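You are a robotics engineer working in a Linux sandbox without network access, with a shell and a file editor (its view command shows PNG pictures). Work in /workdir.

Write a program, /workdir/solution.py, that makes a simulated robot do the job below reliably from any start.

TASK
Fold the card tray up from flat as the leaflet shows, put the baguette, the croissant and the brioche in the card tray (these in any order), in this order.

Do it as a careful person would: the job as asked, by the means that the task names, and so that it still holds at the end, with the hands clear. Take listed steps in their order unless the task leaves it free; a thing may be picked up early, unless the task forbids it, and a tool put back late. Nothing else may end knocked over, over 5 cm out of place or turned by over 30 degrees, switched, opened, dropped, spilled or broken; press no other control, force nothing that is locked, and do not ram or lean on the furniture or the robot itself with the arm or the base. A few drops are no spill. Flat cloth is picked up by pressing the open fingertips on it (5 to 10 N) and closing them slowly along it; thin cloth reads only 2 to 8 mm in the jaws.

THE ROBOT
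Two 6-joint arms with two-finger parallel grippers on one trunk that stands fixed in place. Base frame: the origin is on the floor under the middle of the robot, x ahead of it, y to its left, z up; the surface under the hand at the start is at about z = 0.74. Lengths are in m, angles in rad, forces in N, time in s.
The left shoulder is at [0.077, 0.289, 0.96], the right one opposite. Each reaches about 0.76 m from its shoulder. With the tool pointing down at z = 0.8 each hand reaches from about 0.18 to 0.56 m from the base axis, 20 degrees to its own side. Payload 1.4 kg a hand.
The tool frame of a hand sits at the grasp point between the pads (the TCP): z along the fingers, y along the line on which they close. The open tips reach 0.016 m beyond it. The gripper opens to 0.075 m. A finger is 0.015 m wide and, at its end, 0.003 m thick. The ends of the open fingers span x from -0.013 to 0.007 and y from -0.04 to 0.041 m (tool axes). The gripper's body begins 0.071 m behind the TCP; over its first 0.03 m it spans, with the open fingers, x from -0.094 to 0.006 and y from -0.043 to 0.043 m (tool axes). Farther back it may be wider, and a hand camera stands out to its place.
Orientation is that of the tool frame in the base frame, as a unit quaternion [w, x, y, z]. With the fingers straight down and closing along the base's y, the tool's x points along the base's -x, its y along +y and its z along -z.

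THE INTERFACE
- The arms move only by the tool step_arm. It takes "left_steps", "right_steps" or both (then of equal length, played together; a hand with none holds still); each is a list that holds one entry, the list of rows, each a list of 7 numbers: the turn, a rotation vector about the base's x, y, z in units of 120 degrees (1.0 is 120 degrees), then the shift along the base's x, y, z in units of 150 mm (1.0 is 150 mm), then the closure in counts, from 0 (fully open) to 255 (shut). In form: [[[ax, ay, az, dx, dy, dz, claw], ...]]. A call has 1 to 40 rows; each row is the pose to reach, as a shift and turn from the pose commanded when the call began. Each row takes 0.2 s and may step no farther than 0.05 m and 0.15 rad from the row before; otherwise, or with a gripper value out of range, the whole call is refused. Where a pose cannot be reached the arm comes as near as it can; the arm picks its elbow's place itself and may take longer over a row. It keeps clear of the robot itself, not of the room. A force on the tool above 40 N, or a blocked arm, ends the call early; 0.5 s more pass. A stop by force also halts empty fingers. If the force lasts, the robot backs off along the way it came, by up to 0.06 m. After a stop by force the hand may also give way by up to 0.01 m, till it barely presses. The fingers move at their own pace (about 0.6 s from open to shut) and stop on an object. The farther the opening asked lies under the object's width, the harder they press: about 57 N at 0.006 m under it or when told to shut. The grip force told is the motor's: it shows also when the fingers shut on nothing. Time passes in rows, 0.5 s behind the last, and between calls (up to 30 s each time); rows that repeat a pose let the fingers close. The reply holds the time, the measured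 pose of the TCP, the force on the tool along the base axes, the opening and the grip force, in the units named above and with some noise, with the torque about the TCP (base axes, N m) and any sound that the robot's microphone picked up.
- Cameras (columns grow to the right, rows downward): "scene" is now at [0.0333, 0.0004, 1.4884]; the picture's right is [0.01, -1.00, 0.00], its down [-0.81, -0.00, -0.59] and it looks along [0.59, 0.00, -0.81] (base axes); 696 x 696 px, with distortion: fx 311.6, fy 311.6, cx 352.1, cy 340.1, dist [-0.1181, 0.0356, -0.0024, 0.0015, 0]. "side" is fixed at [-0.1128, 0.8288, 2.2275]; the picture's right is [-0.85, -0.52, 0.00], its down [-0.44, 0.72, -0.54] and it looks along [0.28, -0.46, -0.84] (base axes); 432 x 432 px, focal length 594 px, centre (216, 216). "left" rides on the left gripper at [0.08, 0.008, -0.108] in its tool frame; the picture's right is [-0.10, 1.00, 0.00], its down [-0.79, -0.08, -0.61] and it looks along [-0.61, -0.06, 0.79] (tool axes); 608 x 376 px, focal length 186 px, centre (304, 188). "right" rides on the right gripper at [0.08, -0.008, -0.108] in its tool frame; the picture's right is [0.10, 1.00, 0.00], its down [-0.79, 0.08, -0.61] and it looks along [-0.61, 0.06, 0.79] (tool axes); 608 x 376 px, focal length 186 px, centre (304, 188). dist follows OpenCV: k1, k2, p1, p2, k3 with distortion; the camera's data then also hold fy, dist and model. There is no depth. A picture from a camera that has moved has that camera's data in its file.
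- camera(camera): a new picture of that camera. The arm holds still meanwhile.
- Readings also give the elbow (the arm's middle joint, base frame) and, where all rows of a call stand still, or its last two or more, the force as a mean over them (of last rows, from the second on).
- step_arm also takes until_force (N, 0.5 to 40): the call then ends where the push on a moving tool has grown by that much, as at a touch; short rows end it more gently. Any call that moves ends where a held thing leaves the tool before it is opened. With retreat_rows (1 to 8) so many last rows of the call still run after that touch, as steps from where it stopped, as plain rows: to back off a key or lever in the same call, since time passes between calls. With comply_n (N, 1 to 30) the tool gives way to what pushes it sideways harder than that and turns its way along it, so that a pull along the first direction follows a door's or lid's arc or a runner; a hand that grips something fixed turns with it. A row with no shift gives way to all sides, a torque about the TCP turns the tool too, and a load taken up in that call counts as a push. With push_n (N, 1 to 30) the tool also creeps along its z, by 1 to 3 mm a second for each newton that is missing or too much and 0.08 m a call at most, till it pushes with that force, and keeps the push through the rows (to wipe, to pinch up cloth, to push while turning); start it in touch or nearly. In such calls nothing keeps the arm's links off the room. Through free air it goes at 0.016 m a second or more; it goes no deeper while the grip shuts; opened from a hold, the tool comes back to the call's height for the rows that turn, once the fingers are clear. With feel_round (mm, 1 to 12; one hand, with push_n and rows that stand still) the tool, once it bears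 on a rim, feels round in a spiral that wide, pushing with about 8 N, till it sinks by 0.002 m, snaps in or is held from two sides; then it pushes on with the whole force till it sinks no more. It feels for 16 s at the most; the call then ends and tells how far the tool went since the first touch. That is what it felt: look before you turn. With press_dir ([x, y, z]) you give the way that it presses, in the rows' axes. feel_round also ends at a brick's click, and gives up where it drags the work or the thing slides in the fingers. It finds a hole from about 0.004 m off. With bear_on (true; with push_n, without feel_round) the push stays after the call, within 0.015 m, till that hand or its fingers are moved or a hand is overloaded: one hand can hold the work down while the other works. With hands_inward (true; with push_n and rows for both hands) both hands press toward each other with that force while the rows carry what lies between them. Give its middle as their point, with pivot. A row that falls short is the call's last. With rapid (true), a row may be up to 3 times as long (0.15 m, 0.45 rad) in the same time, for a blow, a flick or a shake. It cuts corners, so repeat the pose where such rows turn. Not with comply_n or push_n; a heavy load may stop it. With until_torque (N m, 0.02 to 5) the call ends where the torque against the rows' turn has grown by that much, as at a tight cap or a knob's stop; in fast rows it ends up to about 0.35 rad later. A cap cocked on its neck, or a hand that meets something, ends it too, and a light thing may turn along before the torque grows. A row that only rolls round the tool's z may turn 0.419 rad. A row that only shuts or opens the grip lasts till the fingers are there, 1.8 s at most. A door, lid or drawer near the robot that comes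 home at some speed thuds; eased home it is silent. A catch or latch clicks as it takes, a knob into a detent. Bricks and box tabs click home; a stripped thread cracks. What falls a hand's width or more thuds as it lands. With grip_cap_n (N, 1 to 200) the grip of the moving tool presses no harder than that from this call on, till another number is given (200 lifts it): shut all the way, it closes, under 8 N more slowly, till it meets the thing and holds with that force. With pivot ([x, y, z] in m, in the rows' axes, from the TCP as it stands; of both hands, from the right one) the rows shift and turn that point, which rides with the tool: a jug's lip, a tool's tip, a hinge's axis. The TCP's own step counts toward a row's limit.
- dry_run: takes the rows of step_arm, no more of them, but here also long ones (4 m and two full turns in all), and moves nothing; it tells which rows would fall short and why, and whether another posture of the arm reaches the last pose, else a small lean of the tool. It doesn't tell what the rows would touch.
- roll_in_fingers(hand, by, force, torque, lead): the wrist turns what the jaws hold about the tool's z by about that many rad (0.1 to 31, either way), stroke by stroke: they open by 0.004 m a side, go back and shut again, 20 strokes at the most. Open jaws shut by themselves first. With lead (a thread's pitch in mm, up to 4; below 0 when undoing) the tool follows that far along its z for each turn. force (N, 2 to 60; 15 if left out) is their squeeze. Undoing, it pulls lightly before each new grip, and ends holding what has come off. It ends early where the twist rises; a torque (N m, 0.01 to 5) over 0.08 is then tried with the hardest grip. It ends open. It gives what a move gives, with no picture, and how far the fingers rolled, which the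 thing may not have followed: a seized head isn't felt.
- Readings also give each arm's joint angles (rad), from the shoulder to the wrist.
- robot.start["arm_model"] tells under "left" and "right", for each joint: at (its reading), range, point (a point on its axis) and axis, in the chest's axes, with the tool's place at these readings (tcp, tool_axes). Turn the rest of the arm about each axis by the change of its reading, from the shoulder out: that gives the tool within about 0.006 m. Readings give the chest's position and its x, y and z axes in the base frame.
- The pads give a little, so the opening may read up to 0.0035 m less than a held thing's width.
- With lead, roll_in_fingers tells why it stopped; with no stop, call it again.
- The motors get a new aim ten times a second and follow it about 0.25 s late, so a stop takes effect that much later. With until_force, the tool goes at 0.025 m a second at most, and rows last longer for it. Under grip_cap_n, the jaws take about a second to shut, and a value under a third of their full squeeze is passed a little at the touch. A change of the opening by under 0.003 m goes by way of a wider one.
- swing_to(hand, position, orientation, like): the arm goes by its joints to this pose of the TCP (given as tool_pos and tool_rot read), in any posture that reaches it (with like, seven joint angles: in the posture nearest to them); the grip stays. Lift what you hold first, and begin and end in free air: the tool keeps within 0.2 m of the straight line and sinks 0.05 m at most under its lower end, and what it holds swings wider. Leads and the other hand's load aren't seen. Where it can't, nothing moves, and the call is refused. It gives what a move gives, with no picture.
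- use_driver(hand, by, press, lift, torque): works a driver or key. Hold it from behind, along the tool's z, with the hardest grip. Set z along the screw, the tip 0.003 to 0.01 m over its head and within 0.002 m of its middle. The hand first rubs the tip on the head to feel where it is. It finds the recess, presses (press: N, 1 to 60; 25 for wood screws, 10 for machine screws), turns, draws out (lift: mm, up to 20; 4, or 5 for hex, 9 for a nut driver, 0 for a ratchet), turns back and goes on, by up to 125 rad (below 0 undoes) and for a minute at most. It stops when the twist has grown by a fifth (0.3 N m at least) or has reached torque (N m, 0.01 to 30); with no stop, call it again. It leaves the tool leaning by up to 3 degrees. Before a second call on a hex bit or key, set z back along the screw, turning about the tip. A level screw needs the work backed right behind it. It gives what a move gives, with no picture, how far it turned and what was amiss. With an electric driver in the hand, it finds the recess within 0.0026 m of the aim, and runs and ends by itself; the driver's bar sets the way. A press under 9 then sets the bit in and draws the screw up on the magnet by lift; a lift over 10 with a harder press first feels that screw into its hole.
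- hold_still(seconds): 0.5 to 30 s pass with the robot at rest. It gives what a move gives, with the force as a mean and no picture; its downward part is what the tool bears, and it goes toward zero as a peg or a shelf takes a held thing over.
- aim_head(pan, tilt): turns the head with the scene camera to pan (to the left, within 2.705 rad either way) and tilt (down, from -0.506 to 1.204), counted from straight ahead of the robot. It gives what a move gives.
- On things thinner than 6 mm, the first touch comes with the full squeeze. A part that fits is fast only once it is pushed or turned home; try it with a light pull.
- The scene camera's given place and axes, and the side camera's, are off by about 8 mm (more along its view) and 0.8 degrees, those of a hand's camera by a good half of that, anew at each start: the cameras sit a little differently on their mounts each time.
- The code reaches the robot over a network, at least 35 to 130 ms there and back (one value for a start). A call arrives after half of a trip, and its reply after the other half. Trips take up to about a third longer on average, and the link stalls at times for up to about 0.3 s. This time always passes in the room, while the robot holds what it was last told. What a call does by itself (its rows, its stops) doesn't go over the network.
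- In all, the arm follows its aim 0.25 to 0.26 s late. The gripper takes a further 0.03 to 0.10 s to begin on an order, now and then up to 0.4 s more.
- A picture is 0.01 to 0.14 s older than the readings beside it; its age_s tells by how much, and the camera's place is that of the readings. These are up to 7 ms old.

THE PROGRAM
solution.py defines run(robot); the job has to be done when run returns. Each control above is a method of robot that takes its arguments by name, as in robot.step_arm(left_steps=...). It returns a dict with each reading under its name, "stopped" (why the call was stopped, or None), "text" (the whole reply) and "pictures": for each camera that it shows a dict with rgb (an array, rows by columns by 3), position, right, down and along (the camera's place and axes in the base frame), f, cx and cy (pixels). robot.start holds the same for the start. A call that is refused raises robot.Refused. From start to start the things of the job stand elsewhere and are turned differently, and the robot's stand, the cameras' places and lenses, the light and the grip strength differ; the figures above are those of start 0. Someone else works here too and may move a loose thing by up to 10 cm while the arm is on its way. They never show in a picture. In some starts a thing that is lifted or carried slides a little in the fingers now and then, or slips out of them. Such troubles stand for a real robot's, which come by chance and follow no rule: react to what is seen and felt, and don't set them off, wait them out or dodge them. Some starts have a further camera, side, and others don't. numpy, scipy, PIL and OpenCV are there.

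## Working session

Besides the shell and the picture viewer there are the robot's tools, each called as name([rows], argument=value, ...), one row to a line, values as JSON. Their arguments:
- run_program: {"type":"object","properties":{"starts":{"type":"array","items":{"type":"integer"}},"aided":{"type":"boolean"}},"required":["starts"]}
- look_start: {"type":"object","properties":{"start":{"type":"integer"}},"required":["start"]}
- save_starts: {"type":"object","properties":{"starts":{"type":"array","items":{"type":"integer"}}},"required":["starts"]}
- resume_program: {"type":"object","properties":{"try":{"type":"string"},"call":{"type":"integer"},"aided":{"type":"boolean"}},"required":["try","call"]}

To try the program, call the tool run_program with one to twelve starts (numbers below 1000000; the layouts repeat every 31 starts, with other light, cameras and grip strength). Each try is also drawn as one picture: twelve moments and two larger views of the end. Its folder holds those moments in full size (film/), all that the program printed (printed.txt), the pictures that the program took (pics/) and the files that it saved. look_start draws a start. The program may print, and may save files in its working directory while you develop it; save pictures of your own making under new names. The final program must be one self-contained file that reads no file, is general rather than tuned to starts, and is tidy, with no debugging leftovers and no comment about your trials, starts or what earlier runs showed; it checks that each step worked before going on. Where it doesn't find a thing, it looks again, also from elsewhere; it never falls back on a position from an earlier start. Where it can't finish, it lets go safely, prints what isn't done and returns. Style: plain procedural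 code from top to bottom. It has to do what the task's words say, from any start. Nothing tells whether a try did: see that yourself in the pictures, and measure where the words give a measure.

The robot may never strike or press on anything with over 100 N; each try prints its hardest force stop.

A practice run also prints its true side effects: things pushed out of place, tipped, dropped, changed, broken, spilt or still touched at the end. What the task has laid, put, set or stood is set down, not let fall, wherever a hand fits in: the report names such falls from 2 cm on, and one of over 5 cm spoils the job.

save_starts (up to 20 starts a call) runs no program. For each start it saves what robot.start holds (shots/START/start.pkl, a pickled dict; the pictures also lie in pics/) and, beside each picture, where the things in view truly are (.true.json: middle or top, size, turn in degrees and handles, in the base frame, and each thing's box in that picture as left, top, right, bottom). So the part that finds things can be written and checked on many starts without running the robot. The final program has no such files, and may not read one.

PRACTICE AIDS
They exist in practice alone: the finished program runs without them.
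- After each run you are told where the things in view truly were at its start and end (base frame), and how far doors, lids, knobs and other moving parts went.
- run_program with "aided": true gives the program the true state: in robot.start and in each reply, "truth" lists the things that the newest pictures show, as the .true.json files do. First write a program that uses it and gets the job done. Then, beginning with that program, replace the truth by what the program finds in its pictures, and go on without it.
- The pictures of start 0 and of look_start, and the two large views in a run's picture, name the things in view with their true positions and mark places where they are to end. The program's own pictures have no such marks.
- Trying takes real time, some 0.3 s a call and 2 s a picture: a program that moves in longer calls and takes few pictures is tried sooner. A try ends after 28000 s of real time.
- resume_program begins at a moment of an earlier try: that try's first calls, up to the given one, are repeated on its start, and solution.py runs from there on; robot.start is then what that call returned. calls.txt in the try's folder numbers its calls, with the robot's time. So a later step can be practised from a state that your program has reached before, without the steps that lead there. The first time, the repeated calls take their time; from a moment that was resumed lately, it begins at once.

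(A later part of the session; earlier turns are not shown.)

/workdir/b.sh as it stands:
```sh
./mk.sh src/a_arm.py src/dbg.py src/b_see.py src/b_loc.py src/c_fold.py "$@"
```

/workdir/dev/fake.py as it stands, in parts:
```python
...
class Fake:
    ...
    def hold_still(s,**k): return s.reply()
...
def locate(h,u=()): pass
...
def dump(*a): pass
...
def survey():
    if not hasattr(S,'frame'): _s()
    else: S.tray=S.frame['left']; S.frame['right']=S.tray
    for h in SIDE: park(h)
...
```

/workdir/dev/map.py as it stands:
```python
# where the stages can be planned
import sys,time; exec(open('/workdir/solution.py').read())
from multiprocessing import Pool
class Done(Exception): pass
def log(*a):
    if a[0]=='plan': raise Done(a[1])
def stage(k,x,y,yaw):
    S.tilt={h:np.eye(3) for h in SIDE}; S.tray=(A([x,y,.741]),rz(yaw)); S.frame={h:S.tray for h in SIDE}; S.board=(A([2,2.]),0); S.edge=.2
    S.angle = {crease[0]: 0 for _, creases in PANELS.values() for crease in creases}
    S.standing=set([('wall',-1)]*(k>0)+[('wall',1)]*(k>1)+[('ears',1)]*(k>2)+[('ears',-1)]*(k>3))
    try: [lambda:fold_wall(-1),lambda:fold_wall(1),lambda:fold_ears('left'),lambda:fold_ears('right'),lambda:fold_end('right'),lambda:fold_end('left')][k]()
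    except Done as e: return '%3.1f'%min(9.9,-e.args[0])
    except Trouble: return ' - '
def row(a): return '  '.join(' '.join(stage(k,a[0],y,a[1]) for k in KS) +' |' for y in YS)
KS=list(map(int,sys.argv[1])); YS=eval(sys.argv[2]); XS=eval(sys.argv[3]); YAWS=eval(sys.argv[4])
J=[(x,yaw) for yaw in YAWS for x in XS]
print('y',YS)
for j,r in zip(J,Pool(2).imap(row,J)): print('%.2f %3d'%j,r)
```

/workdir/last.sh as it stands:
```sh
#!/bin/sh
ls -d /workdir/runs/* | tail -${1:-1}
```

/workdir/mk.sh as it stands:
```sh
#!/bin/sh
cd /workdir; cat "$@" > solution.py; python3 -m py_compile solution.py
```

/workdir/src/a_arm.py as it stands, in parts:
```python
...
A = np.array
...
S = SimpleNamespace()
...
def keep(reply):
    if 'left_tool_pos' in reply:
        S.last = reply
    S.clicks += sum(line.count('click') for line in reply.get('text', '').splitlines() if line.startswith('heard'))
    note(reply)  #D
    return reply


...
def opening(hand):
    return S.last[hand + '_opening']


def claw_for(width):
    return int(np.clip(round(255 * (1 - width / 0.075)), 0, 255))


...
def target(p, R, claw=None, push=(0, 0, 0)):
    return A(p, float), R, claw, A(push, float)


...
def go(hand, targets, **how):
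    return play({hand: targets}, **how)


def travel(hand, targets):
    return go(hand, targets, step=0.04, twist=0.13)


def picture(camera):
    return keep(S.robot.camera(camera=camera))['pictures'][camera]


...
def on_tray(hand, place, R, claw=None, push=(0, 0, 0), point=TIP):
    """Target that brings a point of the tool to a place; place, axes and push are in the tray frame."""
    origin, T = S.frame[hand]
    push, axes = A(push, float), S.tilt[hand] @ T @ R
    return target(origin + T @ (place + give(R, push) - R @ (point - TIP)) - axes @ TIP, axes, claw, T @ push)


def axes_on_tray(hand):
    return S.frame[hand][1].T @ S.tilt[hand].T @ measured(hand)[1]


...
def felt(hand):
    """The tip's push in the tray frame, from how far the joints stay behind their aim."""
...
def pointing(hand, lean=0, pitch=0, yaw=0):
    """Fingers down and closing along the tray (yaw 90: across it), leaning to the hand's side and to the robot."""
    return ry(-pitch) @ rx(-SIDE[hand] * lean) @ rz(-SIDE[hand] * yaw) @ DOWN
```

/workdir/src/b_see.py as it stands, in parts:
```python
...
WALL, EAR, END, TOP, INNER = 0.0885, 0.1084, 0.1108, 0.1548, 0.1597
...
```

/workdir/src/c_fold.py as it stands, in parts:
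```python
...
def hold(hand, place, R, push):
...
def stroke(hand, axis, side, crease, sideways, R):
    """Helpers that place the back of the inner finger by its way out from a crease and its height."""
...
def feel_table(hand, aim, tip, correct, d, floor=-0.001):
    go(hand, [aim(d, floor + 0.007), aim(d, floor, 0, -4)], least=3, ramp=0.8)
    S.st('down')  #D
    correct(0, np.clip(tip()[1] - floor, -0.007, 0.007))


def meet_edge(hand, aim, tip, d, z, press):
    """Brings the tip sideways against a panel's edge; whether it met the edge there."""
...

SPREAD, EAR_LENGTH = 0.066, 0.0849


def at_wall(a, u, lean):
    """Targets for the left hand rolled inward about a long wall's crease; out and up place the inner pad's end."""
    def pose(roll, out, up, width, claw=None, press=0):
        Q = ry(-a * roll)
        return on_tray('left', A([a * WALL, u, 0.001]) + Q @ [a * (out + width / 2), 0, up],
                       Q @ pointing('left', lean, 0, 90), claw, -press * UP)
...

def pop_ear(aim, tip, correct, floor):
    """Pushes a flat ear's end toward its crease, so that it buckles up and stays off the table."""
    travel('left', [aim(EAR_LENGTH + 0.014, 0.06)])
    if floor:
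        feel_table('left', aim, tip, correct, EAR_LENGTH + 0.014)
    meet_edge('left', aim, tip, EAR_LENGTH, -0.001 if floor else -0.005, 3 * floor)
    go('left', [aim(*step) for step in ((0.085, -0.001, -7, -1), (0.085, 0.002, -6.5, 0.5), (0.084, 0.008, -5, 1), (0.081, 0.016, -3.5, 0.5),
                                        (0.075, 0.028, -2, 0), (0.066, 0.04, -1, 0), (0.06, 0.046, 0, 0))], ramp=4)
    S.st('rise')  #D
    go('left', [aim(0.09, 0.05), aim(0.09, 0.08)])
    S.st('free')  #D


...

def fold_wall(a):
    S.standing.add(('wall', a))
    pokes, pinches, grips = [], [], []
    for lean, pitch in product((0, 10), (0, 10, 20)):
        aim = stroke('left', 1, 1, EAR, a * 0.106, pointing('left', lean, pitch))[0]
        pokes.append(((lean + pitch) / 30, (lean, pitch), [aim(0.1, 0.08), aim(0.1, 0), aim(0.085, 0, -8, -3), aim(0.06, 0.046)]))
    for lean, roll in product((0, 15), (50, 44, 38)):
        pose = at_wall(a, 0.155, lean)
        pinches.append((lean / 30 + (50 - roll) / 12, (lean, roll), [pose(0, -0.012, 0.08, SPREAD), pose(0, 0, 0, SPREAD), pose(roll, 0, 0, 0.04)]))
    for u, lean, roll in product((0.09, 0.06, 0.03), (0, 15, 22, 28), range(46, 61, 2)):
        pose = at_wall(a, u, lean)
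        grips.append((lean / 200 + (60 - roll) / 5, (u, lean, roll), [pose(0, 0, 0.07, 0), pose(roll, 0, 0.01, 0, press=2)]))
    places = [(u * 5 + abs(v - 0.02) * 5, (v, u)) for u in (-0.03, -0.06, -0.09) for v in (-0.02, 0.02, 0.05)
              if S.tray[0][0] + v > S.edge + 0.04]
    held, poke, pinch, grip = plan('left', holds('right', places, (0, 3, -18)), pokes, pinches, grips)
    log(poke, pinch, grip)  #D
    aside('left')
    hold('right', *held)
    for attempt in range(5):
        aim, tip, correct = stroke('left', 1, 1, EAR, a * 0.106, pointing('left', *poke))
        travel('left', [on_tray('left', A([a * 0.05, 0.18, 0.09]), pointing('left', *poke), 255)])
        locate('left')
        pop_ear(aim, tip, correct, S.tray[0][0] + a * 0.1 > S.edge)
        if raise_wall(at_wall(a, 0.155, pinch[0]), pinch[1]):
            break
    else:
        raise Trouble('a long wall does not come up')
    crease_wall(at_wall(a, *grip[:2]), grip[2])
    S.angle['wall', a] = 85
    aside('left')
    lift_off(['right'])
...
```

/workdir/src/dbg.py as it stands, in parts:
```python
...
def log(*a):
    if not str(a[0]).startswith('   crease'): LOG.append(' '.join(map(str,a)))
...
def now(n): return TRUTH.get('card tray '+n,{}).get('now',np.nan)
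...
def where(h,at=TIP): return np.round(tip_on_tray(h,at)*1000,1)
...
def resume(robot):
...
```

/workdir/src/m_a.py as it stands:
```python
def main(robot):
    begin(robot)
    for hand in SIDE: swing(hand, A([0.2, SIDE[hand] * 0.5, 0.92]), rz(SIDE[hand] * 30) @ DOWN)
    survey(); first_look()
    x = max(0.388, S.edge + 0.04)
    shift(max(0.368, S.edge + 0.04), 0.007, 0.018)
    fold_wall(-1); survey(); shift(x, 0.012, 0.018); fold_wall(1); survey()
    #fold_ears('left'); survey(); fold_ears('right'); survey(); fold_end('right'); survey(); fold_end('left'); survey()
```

```bash
cd /workdir; for r in runs/064_start{20,1}; do echo == $r; sed -n '/^hold/,$p' $r/log.txt | grep -v "^   fit\|^calib\|^bias\|^shift\|^plan\|locate right" | cut -c1-110 | head -12 ; done;  sed -n '/^hold/,$p' runs/064_start24/log.txt | grep -v "^   fit\|^calib\|^bias\|^shift\|^plan\|locate right" | cut -c1-110
```

```text
== runs/064_start20
hold [ 18.6 -91.2   1.3] [0.1, -4.1, 18.8]
  locate left [0.3712 0.1104 0.742 ] [1.2 0.8 2.5]
   down [97.8 -1.8] [-0.  -5.4] 0.0 
   meet [84.1 -1. ] [-4.2 -1.5] 0.0 
   push [84.7 -1.1] [-6.6 -2.5] 0.0 
   rise [56.8 46.1] [-0.2  2.8] 0.0 
   free [90.9 81.2] [0.2 2. ] 0.0 
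   down -8,3.7 59,4.5 w 66.2 roll 1 [-0. -2.  3.] 0.0 17.7 
   shut 21,4.0 21,4.0 w 0.0 roll 1 [-3. -1.  1.] 36.9 17.0 
   open -13,27.6 54,27.6 w 66.2 roll 0 [ 0. -0. -3.] 0.1 17.8 
  locate left [0.3706 0.112  0.7421] [1.4 0.8 2.7]
   down [98.7 -2.1] [-0.1 -5. ] 0.0 
== runs/064_start1
hold [ 17.8 -93.2   1.2] [1.4, -3.6, 17.9]
  locate left [0.3677 0.1065 0.7403] [0.3 1.8 2.7]
   down [98.4 -0.3] [-0. -9.] 0.0 
   meet [93.8 -1.3] [-6.8 -4.9] 0.0 
   push [83.5 -1.1] [-7.6 -1.3] 0.0 
   rise [57.2 46.4] [-0.3  2.3] 0.0 
   free [90.5 79.8] [0.3 3.4] 0.0 
   down -8,2.1 58,3.0 w 66.0 roll 1 [-0.  0.  3.] 0.1 17.5 
   shut 20,3.9 20,3.9 w 0.0 roll 1 [-3. -0.  1.] 44.0 15.9 
   open -14,26.5 52,25.9 w 65.8 roll -1 [ 1.  1. -2.] 0.1 17.5 
  locate left [0.3674 0.1087 0.7405] [0.5 1.7 2.6]
   down [99.3 -0.6] [ 0.4 -7. ] 0.0 
hold [ 14.  -89.9  -0.8] [4.7, -1.6, 17.1]
  locate left [0.3846 0.126  0.7412] [ 0.7 -0.7 -1.4]
   meet [84.6 -6. ] [-1.6  1.7] 0.0 
   push [83.2 -5.6] [-5.  2.] 0.0 
   rise [64.8 46.3] [-0.7  3.2] 0.0 RBe=38
   free [89.5 80.2] [-0.1  3.2] 0.0 RBe=13
   down -6,3.2 59,4.4 w 65.8 roll 1 [0. 1. 2.] 0.1 17.4 
   shut 1,5.9 36,6.0 w 35.8 roll 0 [-4.  0.  3.] 45.9 17.8 
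   rolled -3,6.1 20,33.3 w 35.8 roll 50 [-5.  0.  3.] 45.9 17.6 B=50
   open -6,24.6 60,26.0 w 65.8 roll 1 [ 2. -0. -2.] 0.0 18.2 B=20 RBe=15
   down -9,3.3 57,4.0 w 65.8 roll 1 [-1. -2.  2.] 0.0 17.6 
   shut -0,4.9 35,5.1 w 35.7 roll 0 [-3.  0.  2.] 46.4 17.2 B=18
   rolled -2,2.8 21,29.9 w 35.5 roll 50 [-6.  1.  3.] 44.8 18.6 B=66 RBe=16
   open -7,24.9 58,26.3 w 65.5 roll 1 [ 4.  0. -2.] 0.1 17.9 B=30 RBe=15
   down -7,3.5 59,4.3 w 65.5 roll 1 [-0.  0.  3.] 0.1 17.1 
   shut 2,3.2 36,3.6 w 33.6 roll 1 [-4. -0.  1.] 45.3 17.4 B=28 RBe=12
   rolled 2,3.9 23,29.8 w 33.4 roll 51 [-6.  3.  2.] 45.7 19.0 B=78 RBe=14 Ro=-4
   open -5,23.7 60,25.1 w 65.5 roll 1 [ 2.  0. -2.] 0.0 16.1 B=36 Ro=-0
   down -7,2.8 59,3.7 w 65.5 roll 1 [0. 2. 2.] 0.0 17.4 
   shut 9,5.0 10,5.0 w 1.5 roll -1 [-1.  1.  1.] 57.7 16.9 B=88 RBe=4
   open -9,26.3 57,26.9 w 66.0 roll 1 [ 3.  0. -1.] 0.1 17.8 B=42 RBe=12
   round -3,7.2 52,8.9 w 55.0 roll 2 [1. 1. 2.] 0.0 16.8 
   grip 2,12.5 3,12.5 w 1.3 roll 1 [-6.  2.  6.] 58.5 16.0 B=92
   over -7,6.9 -7,7.8 w 1.1 roll 53 [-6.  4.  3.] 58.2 17.4 B=142 RBe=-6 LBe=-7
   held -7,6.9 -7,7.8 w 1.1 roll 53 [-6.  3.  4.] 57.7 17.4 RBe=-12 LBe=-11
   open -18,16.6 12,14.8 w 30.1 roll -3 [ 0.  1. -1.] 0.1 17.6 B=84 RBe=-2 LBe=-1
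   up -15,76.7 15,76.6 w 30.1 roll 0 [-2. -1. -3.] 0.1 16.0 
walls 82 0
survey [0.3875 0.1262 0.741 ] -0.5 edge 0.349 board (array([ 0.5475, -0.27  ]), -19)
    #77  tray [0.385, 0.126, 0.741] 89.0 tilt 0 B=83 RBe=-2 LFe=1 LBe=-1 Lo=1
    #77  tray [0.385, 0.126, 0.741] 89.0 tilt 0 B=83 RBe=-2 LFe=1 LBe=-1 Lo=1
(0, 0) (0, 50) (0.09, 0, 58)
hold [ 16.2 -90.3  -1.2] [3.6, -2.2, 18.2]
  locate left [0.383  0.1274 0.7404] [ 0.3 -0.6 -1.6]
   down [98.5 -0.9] [ 0.1 -5.4] 0.8 
   meet [90.2  0.2] [-4.6 -1.9] 0.3 
   push [89.1 -0.8] [-8.7 -5.2] 0.0 
   rise [70.2 42.7] [-1.5  3.2] 0.4 RFe=30
   free [91.4 74.7] [-0.1  3.5] 0.8 RFe=9
   down -14,5.0 52,4.9 w 65.3 roll 0 [-0.  0.  2.] 0.0 17.1 
   shut 5,5.7 40,6.3 w 35.8 roll 1 [ 6. -1.  0.] 46.3 17.2 
   rolled -2,7.0 21,34.5 w 35.8 roll 50 [-3.  1.  8.] 45.9 17.6 F=49 RFe=6
   open -5,27.0 61,29.1 w 65.8 roll 2 [-6.  1.  2.] 0.0 16.5 F=19 RFe=8
   down -13,5.2 53,5.1 w 65.8 roll 0 [0. 0. 2.] 0.0 16.9 
   shut 2,3.4 38,3.6 w 35.8 roll 0 [ 6.  0. -0.] 45.8 16.1 F=18 RFe=6
   rolled -2,6.7 21,33.8 w 35.5 roll 50 [-2. -0.  9.] 45.2 17.2 F=68 RFe=4 Ro=-2
   open -2,27.2 63,29.3 w 65.5 roll 2 [-5.  0.  1.] 0.1 16.5 F=30 RFe=8 Ro=0
   down -11,5.0 54,4.9 w 65.5 roll 0 [ 1. -0.  2.] 0.1 16.9 
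   shut 2,2.8 34,2.8 w 32.7 roll 0 [ 6. -0.  0.] 43.9 16.6 RFe=6
   rolled -1,7.1 19,30.8 w 30.9 roll 50 [-1.  0.  7.] 41.8 16.6 F=84 RFe=4 Ro=-3 Rt=2
   open -4,27.4 61,29.7 w 65.8 roll 2 [-6.  0.  1.] 0.0 15.9 F=39 RFe=8 Ro=0 Rt=-0
   down -13,4.8 53,4.3 w 65.8 roll 0 [-0. -1.  2.] 0.1 17.1 
   shut 7,7.3 9,7.3 w 1.5 roll -2 [ 4. -0.  2.] 23.6 14.6 F=87 RFe=2
   open -15,21.0 50,19.8 w 65.5 roll -1 [ 1. -1. -4.] 0.2 16.3 F=41
   round -8,14.6 46,15.5 w 54.6 roll 1 [2. 0. 3.] 0.1 17.0 F=18
   grip -4,4.4 -4,4.4 w 0.0 roll -1 [ 6. -0. -2.] 6.0 17.6 F=30
   over -11,7.2 -11,7.2 w 0.0 roll 58 [2. 0. 4.] 6.5 17.2 
   held -11,7.5 -11,7.5 w 0.0 roll 58 [2. 0. 5.] 6.3 16.2 
   open -14,15.9 15,14.4 w 30.0 roll -3 [-2.  2. -1.] 0.0 17.2 
   up -15,72.8 15,72.5 w 30.0 roll 0 [ 0.  0. -2.] 0.0 16.5 
walls 79 56
survey [0.3919 0.1305 0.741 ] -1.9 edge 0.346 board (array([ 0.545, -0.27 ]), -19)
    #129  tray [0.385, 0.129, 0.741] 88.0 tilt 0 F=30 B=83 RFe=1 RBe=-1 LFe=1 LBe=-1 Lo=1
```

```bash
cd /workdir; grep -n "" runs/064_start20/calls.txt | sed -n '30,44p' | cut -c1-100; cat > src/m_w.py <<'E'
def main(robot):
    resume(robot); a=-1; hand='left'
    survey()
    hold('right', A([0.02,-0.09,0.001]), pointing('right',30,0), A([0,3,-18.]))
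    for lean,pitch,pad,v in ((0,0,0,0.106),(8,0,0,0.106),(15,0,1,0.106),(25,0,1,0.106),(0,0,0,0.11)):
        log('VARIANT',lean,pitch,pad,v)
        R=pointing(hand,lean,pitch)
        aim0,tip0,correct=stroke(hand,1,1,EAR,a*v,R)
        w=0.03*pad; off=(w+0.0025)*pad
        def aim(d,z,*p): return aim0(d-off*np.cos(np.radians(lean)),z+off*np.sin(np.radians(lean)),*p,width=w)
        def tip(): return tip0()+off*A([np.cos(np.radians(lean)),-np.sin(np.radians(lean))])
        def st(tag): F=felt(hand); log('  ',tag,np.round(tip()*1000,1),A([F[1],F[2]]).round(1),'v',where(hand)[0],'lean',round(np.degrees(np.arctan2(-axes_on_tray(hand)[1,2],-axes_on_tray(hand)[2,2]))),now('left front ear'))
        travel(hand,[on_tray(hand,A([a*0.05,0.18,0.09]),R,255)]); locate(hand)
        travel(hand,[aim(0.1,0.06)])
        go(hand,[aim(0.1,0.006),aim(0.1,-0.001,0,-4)],least=3,ramp=0.8); st('down')
        correct(0,np.clip(tip()[1]+0.001,-0.007,0.007))
        go(hand,[aim(0.099,0.005)],least=3)
        go(hand,[aim(0.095,0.001,0,-1.5),aim(0.09,-0.001,-1.5,-3),aim(0.085,-0.001,-4,-3)],ramp=0.6,least=2); st('meet')
        go(hand,[aim(0.085,-0.001,-7.5,-3)],ramp=1.2); st('push'); dump('pop',hand,picture(hand))
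        for step in ((0.085,-0.001,-7.5,-1),(0.085,0.0,-7.5,0.5),(0.085,0.002,-7.5,1),(0.085,0.005,-7,1),(0.084,0.01,-6,1)):
            go(hand,[aim(*step)],least=2); st(step[1:])
        go(hand,[aim(0.075,0.03,-2,0),aim(0.09,0.05),aim(0.09,0.08)]); st('free')
        if now('left front ear')>3:
            go(hand,[aim(0.06,0.07),aim(0.065,0.0,0,-3),aim(0.06,0.07)]); st('flattened')
E
./b.sh src/m_w.py && echo ok
```

```text
30:30 45.6 s step_arm
31:31 45.8 s camera
32:32 47.1 s step_arm
33:33 48.3 s step_arm
34:34 50.1 s step_arm
35:35 51.1 s step_arm
36:36 53.1 s step_arm
37:37 53.2 s camera
38:38 54.5 s step_arm
39:39 56.7 s step_arm
40:40 57.9 s step_arm
41:41 60.9 s step_arm
42:42 62.1 s step_arm
43:43 64.1 s step_arm
44:44 65.5 s step_arm
ok
```

resume_program(try="064_start20", call=28, aided=true)

```text
start 20: the program ran to its end; ended at 117 s after 67 calls; force stops 0; side effects: card tray is still touched; picture: runs/065_start20/film.png
truly, at the start (base frame, m): card tray middle [0.389, 0.123, 0.741], turned -83.0 degrees; baguette middle [0.581, -0.311, 0.77], turned 173.0 degrees; card tray inside top [0.393, 0.123, 0.742], turned -83.0 degrees; croissant middle [0.407, -0.291, 0.771], turned 173.0 degrees; brioche middle [0.499, -0.271, 0.78], turned 173.0 degrees; card tray front wall middle [0.279, 0.109, 0.741], turned to 0.0 degrees (shut 90.0, open 0.0); card tray right front ear middle [0.3, -0.038, 0.741], turned to 0.0 degrees (shut 90.0, open 0.0); wooden bread board middle [0.494, -0.301, 0.746], turned 173.0 degrees; card tray right outer wall middle [0.406, -0.009, 0.741], turned to 0.0 degrees (shut 90.0, open 0.0); card tray right wall top middle [0.409, -0.033, 0.741], turned to 0.0 degrees (shut 90.0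, open 0.0); card tray right inner wall middle [0.412, -0.057, 0.741], turned to 0.0 degrees (shut 90.0, open 0.0); card tray left front ear middle [0.262, 0.256, 0.741], turned to 0.0 degrees (shut 90.0, open 0.0); card tray left outer wall middle [0.372, 0.255, 0.741], turned to 0.0 degrees (shut 90.0, open 0.0); card tray left wall top middle [0.369, 0.279, 0.741], turned to 0.0 degrees (shut 90.0, open 0.0); card tray back wall middle [0.499, 0.137, 0.741], turned to 0.0 degrees (shut 90.0, open 0.0); card tray right back ear middle [0.516, -0.01, 0.741], turned to 0.0 degrees (shut 90.0, open 0.0)
truly, at the end (base frame, m): card tray middle [0.37, 0.111, 0.741], turned -87.0 degrees; baguette middle [0.581, -0.311, 0.77], turned 173.0 degrees; card tray inside top [0.374, 0.111, 0.742], turned -87.0 degrees; croissant middle [0.407, -0.291, 0.771], turned 173.0 degrees; brioche middle [0.499, -0.271, 0.78], turned 173.0 degrees; card tray right outer wall middle [0.376, -0.022, 0.741], turned to 0.1 degrees (shut 90.0, open 0.0); card tray left front ear middle [0.254, 0.253, 0.741], turned to 0.4 degrees (shut 90.0, open 0.0); card tray right wall top middle [0.377, -0.047, 0.741], turned to 0.4 degrees (shut 90.0, open 0.0); card tray right inner wall middle [0.378, -0.07, 0.741], turned to -0.0 degrees (shut 90.0, open 0.0); card tray right back ear middle [0.486, -0.032, 0.741], turned to 0.0 degrees (shut 90.0, open 0.0); card tray left inner wall middle [0.361, 0.292, 0.741], turned to -0.0 degrees (shut 90.0, open 0.0); card tray left wall top middle [0.362, 0.268, 0.741], turned to 0.3 degrees (shut 90.0, open 0.0); card tray left outer wall middle [0.364, 0.243, 0.741], turned to 0.0 degrees (shut 90.0, open 0.0); card tray back wall middle [0.48, 0.116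, 0.741], turned to 0.0 degrees (shut 90.0, open 0.0); card tray right front ear middle [0.268, -0.042, 0.741], turned to 0.0 degrees (shut 90.0, open 0.0); card tray front wall middle [0.259, 0.105, 0.741], turned to 0.0 degrees (shut 90.0, open 0.0)
truly, parts that move: card tray front wall turns from 90 (shut) to 0 (open) degrees: 0 at the start, 0 to 0.3 on the way, 0 at the end; card tray right front ear turns from 90 (shut) to 0 (open) degrees: 0 at the start, 0 to 0 on the way, 0 at the end; card tray right outer wall turns from 90 (shut) to 0 (open) degrees: 0 at the start, -0.1 to 0.1 on the way, 0.1 at the end; card tray right wall top turns from 90 (shut) to 0 (open) degrees: 0 at the start, 0 to 0.4 on the way, 0.4 at the end; card tray right inner wall turns from 90 (shut) to 0 (open) degrees: 0 at the start, 0 to 0 on the way, -0 at the end; card tray left front ear turns from 90 (shut) to 0 (open) degrees: 0 at the start, 0 to 8.2 on the way, 0.4 at the end; card tray left outer wall turns from 90 (shut) to 0 (open) degrees: 0 at the start, 0 to 0 on the way, 0 at the end; card tray left wall top turns from 90 (shut) to 0 (open) degrees: 0 at the start, 0 to 0.3 on the way, 0.3 at the end
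TROUBLE a pose is out of reach
```

```bash
cd /workdir; grep -v "^   fit\|^calib\|^bias\|^shift\|^plan" runs/065_start20/log.txt | cut -c1-150; python3 - <<'E'
import pickle,cv2,numpy as np
D=[d for d in pickle.load(open('/workdir/runs/065_start20/dump.pkl','rb')) if d['tag']=='pop']
ims=[cv2.resize(d['pic']['rgb'][150:330,200:400],None,fx=3,fy=3,interpolation=cv2.INTER_CUBIC) for d in D[:2]]
cv2.imwrite('/workdir/v/pop.png',np.hstack(ims)[...,::-1])
E
```

```text
    #3 resumed tray [0.371, 0.11, 0.741] -88.0 tilt 0 
walls 0 0
survey [0.3709 0.1192 0.741 ] 2.4 edge 0.201 board (array([ 0.49  , -0.2875]), -8)
    #4  tray [0.371, 0.11, 0.741] -88.0 tilt 0 
  locate right [0.3709 0.1108 0.7387] [ 0.  -1.4  4.6]
hold [ 15.  -89.6   2.3] [4.0, -2.3, 17.4]
VARIANT 0 0 0 0.106
  locate left [0.3713 0.1115 0.7418] [1.4 0.6 3. ]
   down [98.3 -1.7] [-0.1 -5.9] v -109.2 lean 0 0.0
   meet [86.5 -0.8] [-4.8 -1.7] v -109.7 lean 0 0.0
   push [83.4 -0.8] [-7.5 -2.9] v -109.6 lean 0 -0.0
   (-0.001, -7.5, -1) [83.8  0. ] [-5.8  2.4] v -109.6 lean 0 0.7
   (0.0, -7.5, 0.5) [83.6  1.4] [-5.8  3. ] v -109.6 lean 0 1.5
   (0.002, -7.5, 1) [83.8  3.6] [-5.4  3.3] v -109.8 lean 0 3.0
   (0.005, -7, 1) [83.3  6.4] [-4.8  3.3] v -109.9 lean 0 5.0
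   (0.01, -6, 1) [82.2 10.9] [-4.6  3.6] v -109.8 lean 0 8.2
   free [91.1 80.9] [0.2 3. ] v -102.6 lean 0 0.2
VARIANT 8 0 0 0.106
  locate left [0.3708 0.1115 0.7411] [1.5 1.  3. ]
   down [100.3  -0.6] [-0.6 -7. ] v -109.1 lean 8 0.2
   meet [82.7 -0.6] [-3.9 -3.1] v -108.1 lean 9 -0.0
   push [83.1 -0.3] [-6.  -1.9] v -107.9 lean 8 0.3
   (-0.001, -7.5, -1) [83.5  0.7] [-5.1  1.6] v -109.2 lean 8 0.9
   (0.0, -7.5, 0.5) [83.4  3.7] [-5.2  1.3] v -109.2 lean 8 3.1
   (0.002, -7.5, 1) [83.  6.] [-5.1  1.7] v -108.9 lean 8 4.7
   (0.005, -7, 1) [82.8  9.3] [-4.6  1. ] v -108.9 lean 8 7.0
   (0.01, -6, 1) [74.3 14.7] [-2.5 -0.6] v -108.1 lean 10 -0.0
   free [92.2 82.8] [0.1 0.4] v -102.3 lean 8 -0.0
VARIANT 15 0 1 0.106
  locate left [0.3699 0.1098 0.7409] [1.4 1.3 2.8]
   down [100.6  -0.2] [-1.3 -6.9] v -109.2 lean 15 -0.0
   meet [84.2 -0.3] [-4.6 -4.4] v -107.8 lean 15 -0.0
   push [84.1 -0.7] [-6.3 -2.5] v -107.0 lean 15 -0.0
   (-0.001, -7.5, -1) [84.4  1.4] [-5.   1.2] v -107.3 lean 15 1.3
   (0.0, -7.5, 0.5) [83.8  3.9] [-6.3 -1.3] v -107.8 lean 15 3.3
   (0.002, -7.5, 1) [83.9  6.2] [-5.3  1.5] v -107.3 lean 15 4.5
   (0.005, -7, 1) [75. 12.] [-2.2  0.2] v -107.9 lean 18 0.4
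   (0.01, -6, 1) [66.2 19.6] [-0.2 -0.2] v -108.1 lean 20 0.4
   free [90.9 83.6] [0.4 0.3] v -101.4 lean 15 0.4
VARIANT 25 0 1 0.106
  locate left [0.3673 0.1112 0.7409] [1.4 2.1 3.3]
  NOTE left hand out of reach, approached as far as the arm can: row 5 (row 5: the arm would meet the robot's body; short by 0.006 m and 0.017 rad)
TROUBLE a pose is out of reach
```

View /workdir/v/pop.png

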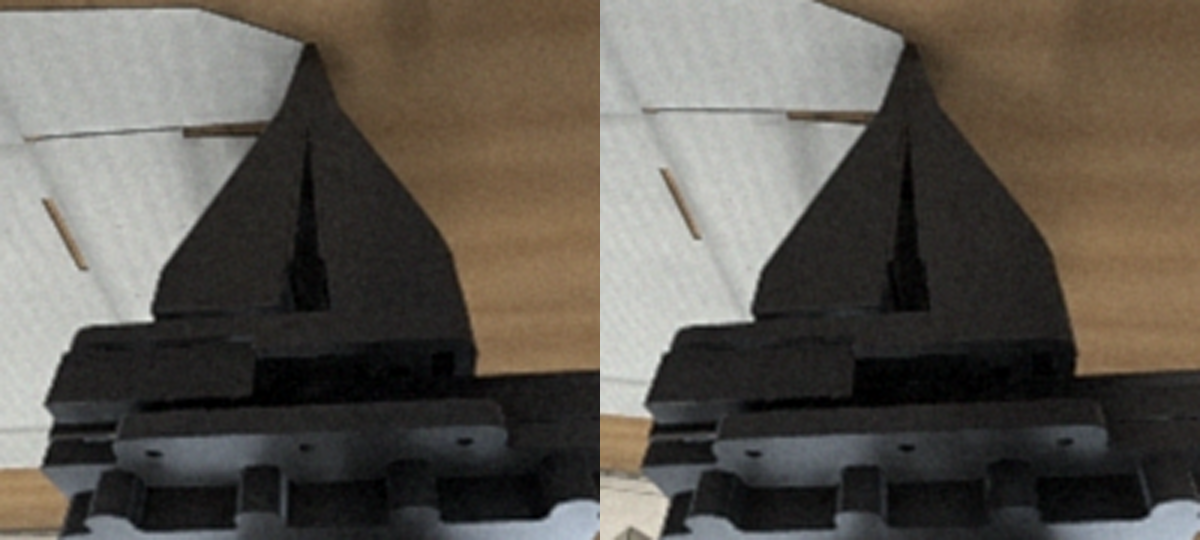

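```bash
cd /workdir; python3 - <<'E'
s=open('src/c_fold.py').read()
i=s.index("def pop_ear("); j=s.index("def fold_wall(a)")
new='''def buckle(hand, aim, tip, correct, length, on_table, steps):
    """Pushes a flat panel's end toward its crease and lifts it through the steps, so that it stays off the table."""
    low, press = (-0.001, 4) if on_table else (-0.005, 0)
    travel(hand, [aim(length + 0.014, 0.06)])
    if on_table:
        feel_table(hand, aim, tip, correct, length + 0.014)
    meet_edge(hand, aim, tip, length, low, press)
    go(hand, [aim(length, low, -12, -press), aim(length, low, -12, 0), aim(length, 0.004, -12, 1)], ramp=1.5, least=2)
    S.st('lift')  #D
    go(hand, [aim(*step) for step in steps], least=2)
    S.st('rise')  #D
    go(hand, [aim(length + 0.005, 0.055), aim(length + 0.005, 0.08)])
    S.st('free')  #D


def raise_wall(pose, farthest):
    """Pinches the raised ear by its edges and rolls the wall up by it; whether it ends flat between the pads."""
    travel('left', [pose(0, -0.012, 0.08, SPREAD, claw_for(SPREAD))])
    raised = False
    for _ in range(7):
        go('left', [pose(0, -0.012, 0.02, SPREAD, claw_for(SPREAD)), pose(0, -0.012, 0.003, SPREAD)], least=2)
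        go('left', [pose(0, 0.003, 0.003, 0.03, 255)], least=6, grip_cap_n=50)
        S.st('shut')  #D
        width = opening('left')
        if width < 0.012:
            break
        go('left', [pose(roll, 0.003, 0.003, width, press=2) for roll in np.linspace(10, farthest, 4)])
        S.st('rolled')  #D
        if opening('left') < 0.012 and raised:
            break
        raised |= opening('left') > 0.012
        go('left', [pose(farthest, -0.008, 0.012, 0.055, claw_for(0.055))], least=3)
    if not raised:
        go('left', [pose(0, 0, 0.08, 0)])
    return raised


def crease_wall(pose, farthest):
    """Grips a wall by its faces and holds it far over, so that it springs back to upright."""
    go('left', [target(*S.goal['left'], claw_for(0.024))], least=2)
    go('left', [pose(0, -0.008, 0.01, 0.024)])
    S.st('round')  #D
    go('left', [pose(0, -0.001, 0.01, 0.002, 255)], least=6, grip_cap_n=50)
    S.st('grip')  #D
    go('left', [pose(roll, -0.001, 0.01, 0.002, press=2) for roll in np.linspace(10, farthest, 6)])
    keep(S.robot.hold_still(seconds=6))
    S.st('held')  #D
    go('left', [pose(roll, -0.001, 0.01, 0.002) for roll in np.linspace(farthest - 10, -3, 5)])
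    go('left', [pose(-3, -0.015, 0.012, 0.03, claw_for(0.03))], least=3)
    go('left', [pose(0, -0.015, 0.075, 0.03)])
    S.st('up')  #D


'''
s=s[:i]+new+s[j:]
s=s.replace("        pop_ear(aim, tip, correct, S.tray[0][0] + a * 0.1 > S.edge)","        buckle('left', aim, tip, correct, EAR_LENGTH, S.tray[0][0] + a * 0.1 > S.edge, POP)")
s=s.replace("SPREAD, EAR_LENGTH = 0.066, 0.0849","""SPREAD, EAR_LENGTH = 0.066, 0.0849

# The fingertip's way as it lifts an ear: out from the crease, height, and the push outward and upward.
POP = (0.084, 0.01, -11.5, 1), (0.083, 0.018, -10, 1), (0.08, 0.028, -7.5, 0.5), (0.073, 0.04, -4.5, 0), (0.062, 0.052, -1, 0)""")
s=s.replace("for u, lean, roll in product((0.09, 0.06, 0.03), (0, 15, 22, 28), range(46, 61, 2)):","for u, lean, roll in product((0.155, 0.08, 0.04), (0, 15, 22, 28), range(46, 61, 2)):")
s=s.replace("grips.append((lean / 200 + (60 - roll) / 5,","grips.append((lean / 200 - u + (60 - roll) / 5,")
s=s.replace("aim(0.085, 0, -8, -3), aim(0.06, 0.046)]","aim(0.085, 0, -12, -4), aim(0.06, 0.05)]")
open('src/c_fold.py','w').write(s)
E
./b.sh src/m_a.py && python3 dev/map.py 01 "(0.11,0.2)" "(0.368,0.388)" "(0,)"; cat > lg.sh <<'E'
#!/bin/sh
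# lg.sh N [from-pattern] [more patterns to drop]
for r in $(/workdir/last.sh ${1:-1}); do echo "== $r"; sed -n "/${2:-.}/,\$p" $r/log.txt | grep -v "^   fit\|^  locate\|^calib\|^bias\|^shift\|^plan\|^survey${3}" | sed 's/np.float64//g; s/  */ /g' | uniq | cut -c1-140; done
E
```

```text
y (0.11, 0.2)
0.37   0 0.8 -0.1 |  0.7 -0.1 |
0.39   0 1.3 -0.1 |  1.4 -0.1 |
```

run_program(starts=[20,1], aided=true)

```text
start 20: the program ran to its end; ended at 275 s after 140 calls; force stops 0; side effects: none; picture: runs/066_start20/film.png
truly, at the start (base frame, m): card tray middle [0.389, 0.123, 0.741], turned -83.0 degrees; baguette middle [0.581, -0.311, 0.77], turned 173.0 degrees; card tray inside top [0.393, 0.123, 0.742], turned -83.0 degrees; croissant middle [0.407, -0.291, 0.771], turned 173.0 degrees; brioche middle [0.499, -0.271, 0.78], turned 173.0 degrees; card tray front wall middle [0.279, 0.109, 0.741], turned to 0.0 degrees (shut 90.0, open 0.0); card tray right front ear middle [0.3, -0.038, 0.741], turned to 0.0 degrees (shut 90.0, open 0.0); wooden bread board middle [0.494, -0.301, 0.746], turned 173.0 degrees; card tray right outer wall middle [0.406, -0.009, 0.741], turned to 0.0 degrees (shut 90.0, open 0.0); card tray right wall top middle [0.409, -0.033, 0.741], turned to 0.0 degrees (shut 90.0, open 0.0); card tray right inner wall middle [0.412, -0.057, 0.741], turned to 0.0 degrees (shut 90.0, open 0.0); card tray left front ear middle [0.262, 0.256, 0.741], turned to 0.0 degrees (shut 90.0, open 0.0); card tray left outer wall middle [0.372, 0.255, 0.741], turned to 0.0 degrees (shut 90.0, open 0.0); card tray left wall top middle [0.369, 0.279, 0.741], turned to 0.0 degrees (shut 90.0, open 0.0); card tray back wall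 middle [0.499, 0.137, 0.741], turned to 0.0 degrees (shut 90.0, open 0.0); card tray right back ear middle [0.516, -0.01, 0.741], turned to 0.0 degrees (shut 90.0, open 0.0)
truly, at the end (base frame, m): card tray middle [0.389, 0.113, 0.741], turned -90.0 degrees; baguette middle [0.581, -0.311, 0.77], turned 173.0 degrees; card tray inside top [0.393, 0.113, 0.742], turned -90.0 degrees; croissant middle [0.407, -0.291, 0.771], turned 173.0 degrees; brioche middle [0.499, -0.271, 0.78], turned 173.0 degrees; card tray left front ear middle [0.304, 0.26, 0.762], turned to 8.1 degrees (shut 90.0, open 0.0); card tray left inner wall middle [0.389, 0.294, 0.741], turned to 0.3 degrees (shut 90.0, open 0.0); card tray left wall top middle [0.389, 0.27, 0.741], turned to 0.1 degrees (shut 90.0, open 0.0); card tray left outer wall middle [0.389, 0.246, 0.741], turned to -0.0 degrees (shut 90.0, open 0.0); wooden bread board middle [0.494, -0.301, 0.746], turned 173.0 degrees; card tray left back ear middle [0.48, 0.261, 0.761], turned to -0.5 degrees (shut 90.0, open 0.0); card tray front wall middle [0.298, 0.113, 0.763], turned to 82.8 degrees (shut 90.0, open 0.0)
truly, parts that move: card tray front wall turns from 90 (shut) to 0 (open) degrees: 0 at the start, 0 to 142.1 on the way, 82.8 at the end; card tray right front ear turns from 90 (shut) to 0 (open) degrees: 0 at the start, -9.9 to 0.1 on the way, -0.9 at the end; card tray right outer wall turns from 90 (shut) to 0 (open) degrees: 0 at the start, -0.1 to 1.1 on the way, 0.4 at the end; card tray right wall top turns from 90 (shut) to 0 (open) degrees: 0 at the start, 0 to 0.4 on the way, 0.4 at the end; card tray right inner wall turns from 90 (shut) to 0 (open) degrees: 0 at the start, 0 to 0 on the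 way, -0 at the end; card tray left front ear turns from 90 (shut) to 0 (open) degrees: 0 at the start, -0.9 to 39.6 on the way, 8.1 at the end; card tray left outer wall turns from 90 (shut) to 0 (open) degrees: 0 at the start, -6 to 0.6 on the way, -0 at the end; card tray left wall top turns from 90 (shut) to 0 (open) degrees: 0 at the start, -0.3 to 2.6 on the way, 0.1 at the end

start 1: the program ran to its end; ended at 283 s after 144 calls; force stops 0; side effects: none; picture: runs/066_start1/film.png
truly, at the start (base frame, m): card tray middle [0.413, 0.098, 0.741], turned -84.0 degrees; baguette middle [0.496, -0.276, 0.77], turned -59.0 degrees; card tray inside top [0.417, 0.098, 0.742], turned -84.0 degrees; croissant middle [0.587, -0.426, 0.771], turned -59.0 degrees; brioche middle [0.515, -0.365, 0.78], turned -59.0 degrees; card tray front wall middle [0.303, 0.086, 0.741], turned to 0.0 degrees (shut 90.0, open 0.0); card tray right front ear middle [0.32, -0.061, 0.741], turned to 0.0 degrees (shut 90.0, open 0.0); card tray right outer wall middle [0.427, -0.035, 0.741], turned to 0.0 degrees (shut 90.0, open 0.0); card tray right wall top middle [0.43, -0.059, 0.741], turned to 0.0 degrees (shut 90.0, open 0.0); card tray right inner wall middle [0.432, -0.083, 0.741], turned to 0.0 degrees (shut 90.0, open 0.0); card tray left front ear middle [0.289, 0.233, 0.741], turned to 0.0 degrees (shut 90.0, open 0.0); card tray left outer wall middle [0.4, 0.23, 0.741], turned to 0.0 degrees (shut 90.0, open 0.0); card tray left wall top middle [0.397, 0.254, 0.741], turned to 0.0 degrees (shut 90.0, open 0.0); card tray back wall middle [0.523, 0.109, 0.741], turned to 0.0 degrees (shut 90.0, open 0.0); card tray right back ear middle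 [0.537, -0.038, 0.741], turned to 0.0 degrees (shut 90.0, open 0.0); card tray left inner wall middle [0.394, 0.278, 0.741], turned to 0.0 degrees (shut 90.0, open 0.0)
truly, at the end (base frame, m): card tray middle [0.396, 0.116, 0.741], turned -93.0 degrees; baguette middle [0.496, -0.276, 0.77], turned -59.0 degrees; card tray inside top [0.4, 0.116, 0.742], turned -93.0 degrees; croissant middle [0.587, -0.426, 0.771], turned -59.0 degrees; brioche middle [0.515, -0.365, 0.78], turned -59.0 degrees; card tray left front ear middle [0.314, 0.268, 0.762], turned to 3.9 degrees (shut 90.0, open 0.0); card tray left inner wall middle [0.404, 0.297, 0.741], turned to 0.1 degrees (shut 90.0, open 0.0); card tray left wall top middle [0.403, 0.273, 0.741], turned to -0.1 degrees (shut 90.0, open 0.0); card tray left outer wall middle [0.402, 0.249, 0.741], turned to 0.2 degrees (shut 90.0, open 0.0); card tray left back ear middle [0.488, 0.26, 0.762], turned to 6.8 degrees (shut 90.0, open 0.0); wooden bread board middle [0.542, -0.351, 0.746], turned -59.0 degrees; card tray front wall middle [0.305, 0.12, 0.763], turned to 84.2 degrees (shut 90.0, open 0.0)
truly, parts that move: card tray front wall turns from 90 (shut) to 0 (open) degrees: 0 at the start, 0 to 144.4 on the way, 84.2 at the end; card tray right front ear turns from 90 (shut) to 0 (open) degrees: 0 at the start, -14.5 to 0.1 on the way, -0.9 at the end; card tray right outer wall turns from 90 (shut) to 0 (open) degrees: 0 at the start, -0.1 to 1.2 on the way, 0.7 at the end; card tray right wall top turns from 90 (shut) to 0 (open) degrees: 0 at the start, 0 to 0.5 on the way, 0.4 at the end; card tray right inner wall turns from 90 (shut) to 0 (open) degrees: 0 at the start, 0 to 0 on the way, -0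 at the end; card tray left front ear turns from 90 (shut) to 0 (open) degrees: 0 at the start, -4.1 to 39.3 on the way, 3.9 at the end; card tray left outer wall turns from 90 (shut) to 0 (open) degrees: 0 at the start, -6.3 to 0.3 on the way, 0.2 at the end; card tray left wall top turns from 90 (shut) to 0 (open) degrees: 0 at the start, -0.4 to 2.8 on the way, -0.1 at the end
```

```bash
cd /workdir; ./lg.sh 2 '^hold' '\| meet\| down\| push\| round\| lift\| shut' | cut -c1-100; grep -h "^survey\|^shift" runs/066_start1/log.txt | cut -c1-60
```

```text
== /workdir/runs/066_start1
hold [ 17.4 -93.2 1.2] [2.4, -2.6, 18.5]
 rise [57.5 52.2] [-0.2 3.1] 0.0 LFe=39
 free [90.1 79.7] [0.4 3.7] 0.0 LFe=14
 rolled 7,11.0 29,39.2 w 35.7 roll 52 [-7. 1. 3.] 44.7 17.5 F=51 LFe=15
 rolled 4,10.1 26,37.8 w 35.5 roll 51 [-6. -0. 4.] 44.0 17.9 F=70 Lo=-4 Lt=2
 rolled 5,10.2 26,36.1 w 33.0 roll 52 [-6. -1. 4.] 42.3 17.6 F=82 Lo=-6 Lt=3 Li=2
 grip 18,10.1 19,10.2 w 1.4 roll 3 [-6. 3. 8.] 56.6 17.6 F=93 LFe=4
 held 3,13.0 4,14.4 w 1.7 roll 56 [-10. 6. 4.] 57.0 17.5 F=144 RFe=-14 LFe=-4
 up -19,78.1 12,77.3 w 30.3 roll -1 [-1. -1. -2.] 0.0 17.8 F=85 RFe=-1 LFe=3
walls 85 0
 #74 tray [0.368, 0.106, 0.741] -84.0 tilt 0 F=85 RFe=-1 RBe=1 LFe=3
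walls 85 0
 #86 tray [0.404, 0.11, 0.741] -90.0 tilt 0 F=84 RFe=-1 RBe=1 LFe=3
walls 85 0
 #98 tray [0.39, 0.109, 0.741] -89.0 tilt 0 F=84 RFe=-1 RBe=1 LFe=3
(0, 0) (0, 50) (0.155, 0, 60)
hold [ 17.9 -91.1 0.8] [3.1, -2.2, 17.7]
 rise [65.4 49. ] [-2. 3.] 0.0 LBe=35
 free [92.8 76.5] [0.2 2.9] 0.0 LBe=12
 rolled -5,-0.3 19,27.0 w 36.2 roll 49 [3. 0. 3.] 45.2 17.7 B=49 LBe=14
 rolled -6,-1.1 18,26.3 w 36.4 roll 49 [3. 0. 2.] 44.6 16.8 B=66 Lo=-2
 rolled -4,0.3 18,26.0 w 34.2 roll 49 [ 2. -0. 3.] 42.3 17.5 B=75 Lo=-3
 grip 0,22.9 1,22.9 w 1.0 roll 0 [ 5. -2. 6.] 57.4 17.1 B=90 LBe=0
 held -9,9.7 -8,11.6 w 2.2 roll 60 [ 0. -0. 9.] 57.2 16.3 B=145 RBe=-19 LBe=-4
 up -17,72.6 13,72.4 w 30.1 roll 0 [-0. 1. -3.] 0.2 16.4 B=85 RBe=-11 LBe=7
walls 85 86
 #144 tray [0.396, 0.116, 0.741] -93.0 tilt 0 F=84 B=85 RFe=-1 RBe=-11 LFe=4 LBe=7 Ro=1
== /workdir/runs/066_start20
hold [ 19.1 -91.1 1.1] [1.1, -3.4, 16.9]
 rise [59.7 53. ] [-0.5 3.1] 0.0 F=2 LFe=40
 free [90.7 80.4] [0.3 3.3] 0.0 LFe=14
 rolled 8,8.7 30,36.8 w 35.6 roll 52 [-7. 0. 4.] 49.7 17.5 F=52
 rolled 7,8.7 28,36.4 w 35.3 roll 52 [-6. 1. 3.] 48.2 18.2 F=71 Lo=-5 Lt=2 Li=2
 rolled 8,8.9 28,34.8 w 32.8 roll 52 [-6. 1. 2.] 50.0 17.9 F=80 Lo=-6
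 grip 12,10.1 13,10.1 w 1.1 roll 3 [-5. -1. 4.] 48.1 16.9 F=92 LFe=4
 held -2,12.3 -1,13.5 w 1.4 roll 55 [-8. 0. 6.] 48.6 17.3 F=142 RFe=-10 LFe=-1 Li=-0
 up -21,78.1 9,77.4 w 30.2 roll -1 [ 1. -1. -2.] 0.0 17.4 F=83 RFe=-1 LFe=8
walls 83 0
 #74 tray [0.37, 0.112, 0.741] -87.0 tilt 0 F=83 RFe=-1 RBe=1 LFe=8 Ro=1
walls 84 0
 #86 tray [0.4, 0.109, 0.741] -90.0 tilt 0 F=83 RFe=-1 RBe=1 LFe=8
walls 84 0
 #98 tray [0.391, 0.11, 0.741] -90.0 tilt 0 F=83 RFe=-1 RBe=1 LFe=8
(0, 0) (0, 50) (0.155, 0, 60)
hold [ 17.2 -92.4 0.8] [1.5, -3.5, 16.7]
 rise [64.8 48.3] [-1. 3.] 0.0 LBe=35
 free [91.4 75. ] [0. 3.2] 0.0 LBe=12
 rolled -2,3.9 21,31.1 w 35.6 roll 50 [0. 0. 5.] 50.1 16.8 B=50 LBe=13
 rolled -1,2.1 22,29.3 w 35.6 roll 50 [2. 1. 4.] 46.8 18.0 B=69 Lo=-4 Li=1
 grip 11,9.9 12,9.9 w 1.1 roll 2 [ 8. 0. -1.] 49.7 16.4 B=92 LBe=4
 held -10,6.2 -9,7.8 w 1.8 roll 60 [3. 3. 8.] 50.2 16.5 B=146 RBe=-21 LBe=-6
 up -18,74.3 13,74.0 w 30.2 roll -1 [-1. 1. -3.] 0.1 16.3 B=86 RBe=-9 LBe=-0
walls 83 87
 #140 tray [0.389, 0.113, 0.741] -90.0 tilt 0 F=83 B=86 RFe=-1 RBe=-9 LFe=8
survey [0.4026 0.1021 0.741 ] 5.2 edge 0.236 board (array([ 
shift [0.368 0.11 ] [-0.0463  0.0119] -5.225547628191746
survey [0.3731 0.1088 0.741 ] 1.3 edge 0.246 board (array([ 
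shift [0.368 0.11 ] [-0.0051  0.0012] -1.3047695417591894
survey [0.3684 0.1069 0.741 ] 4.8 edge 0.251 board (array([ 
shift [0.388 0.11 ] [0.0196 0.0031] -4.79573625810311
survey [0.4051 0.1114 0.741 ] -0.6 edge 0.249 board (array([
shift [0.388 0.11 ] [-0.0171 -0.0014] 0.5584443251433591
survey [0.3907 0.1098 0.741 ] -0.4 edge 0.251 board (array([
shift [0.388 0.11 ] [-0.0027  0.0002] 0.41823285267745164
survey [0.3962 0.1172 0.741 ] -3.5 edge 0.249 board (array([
```

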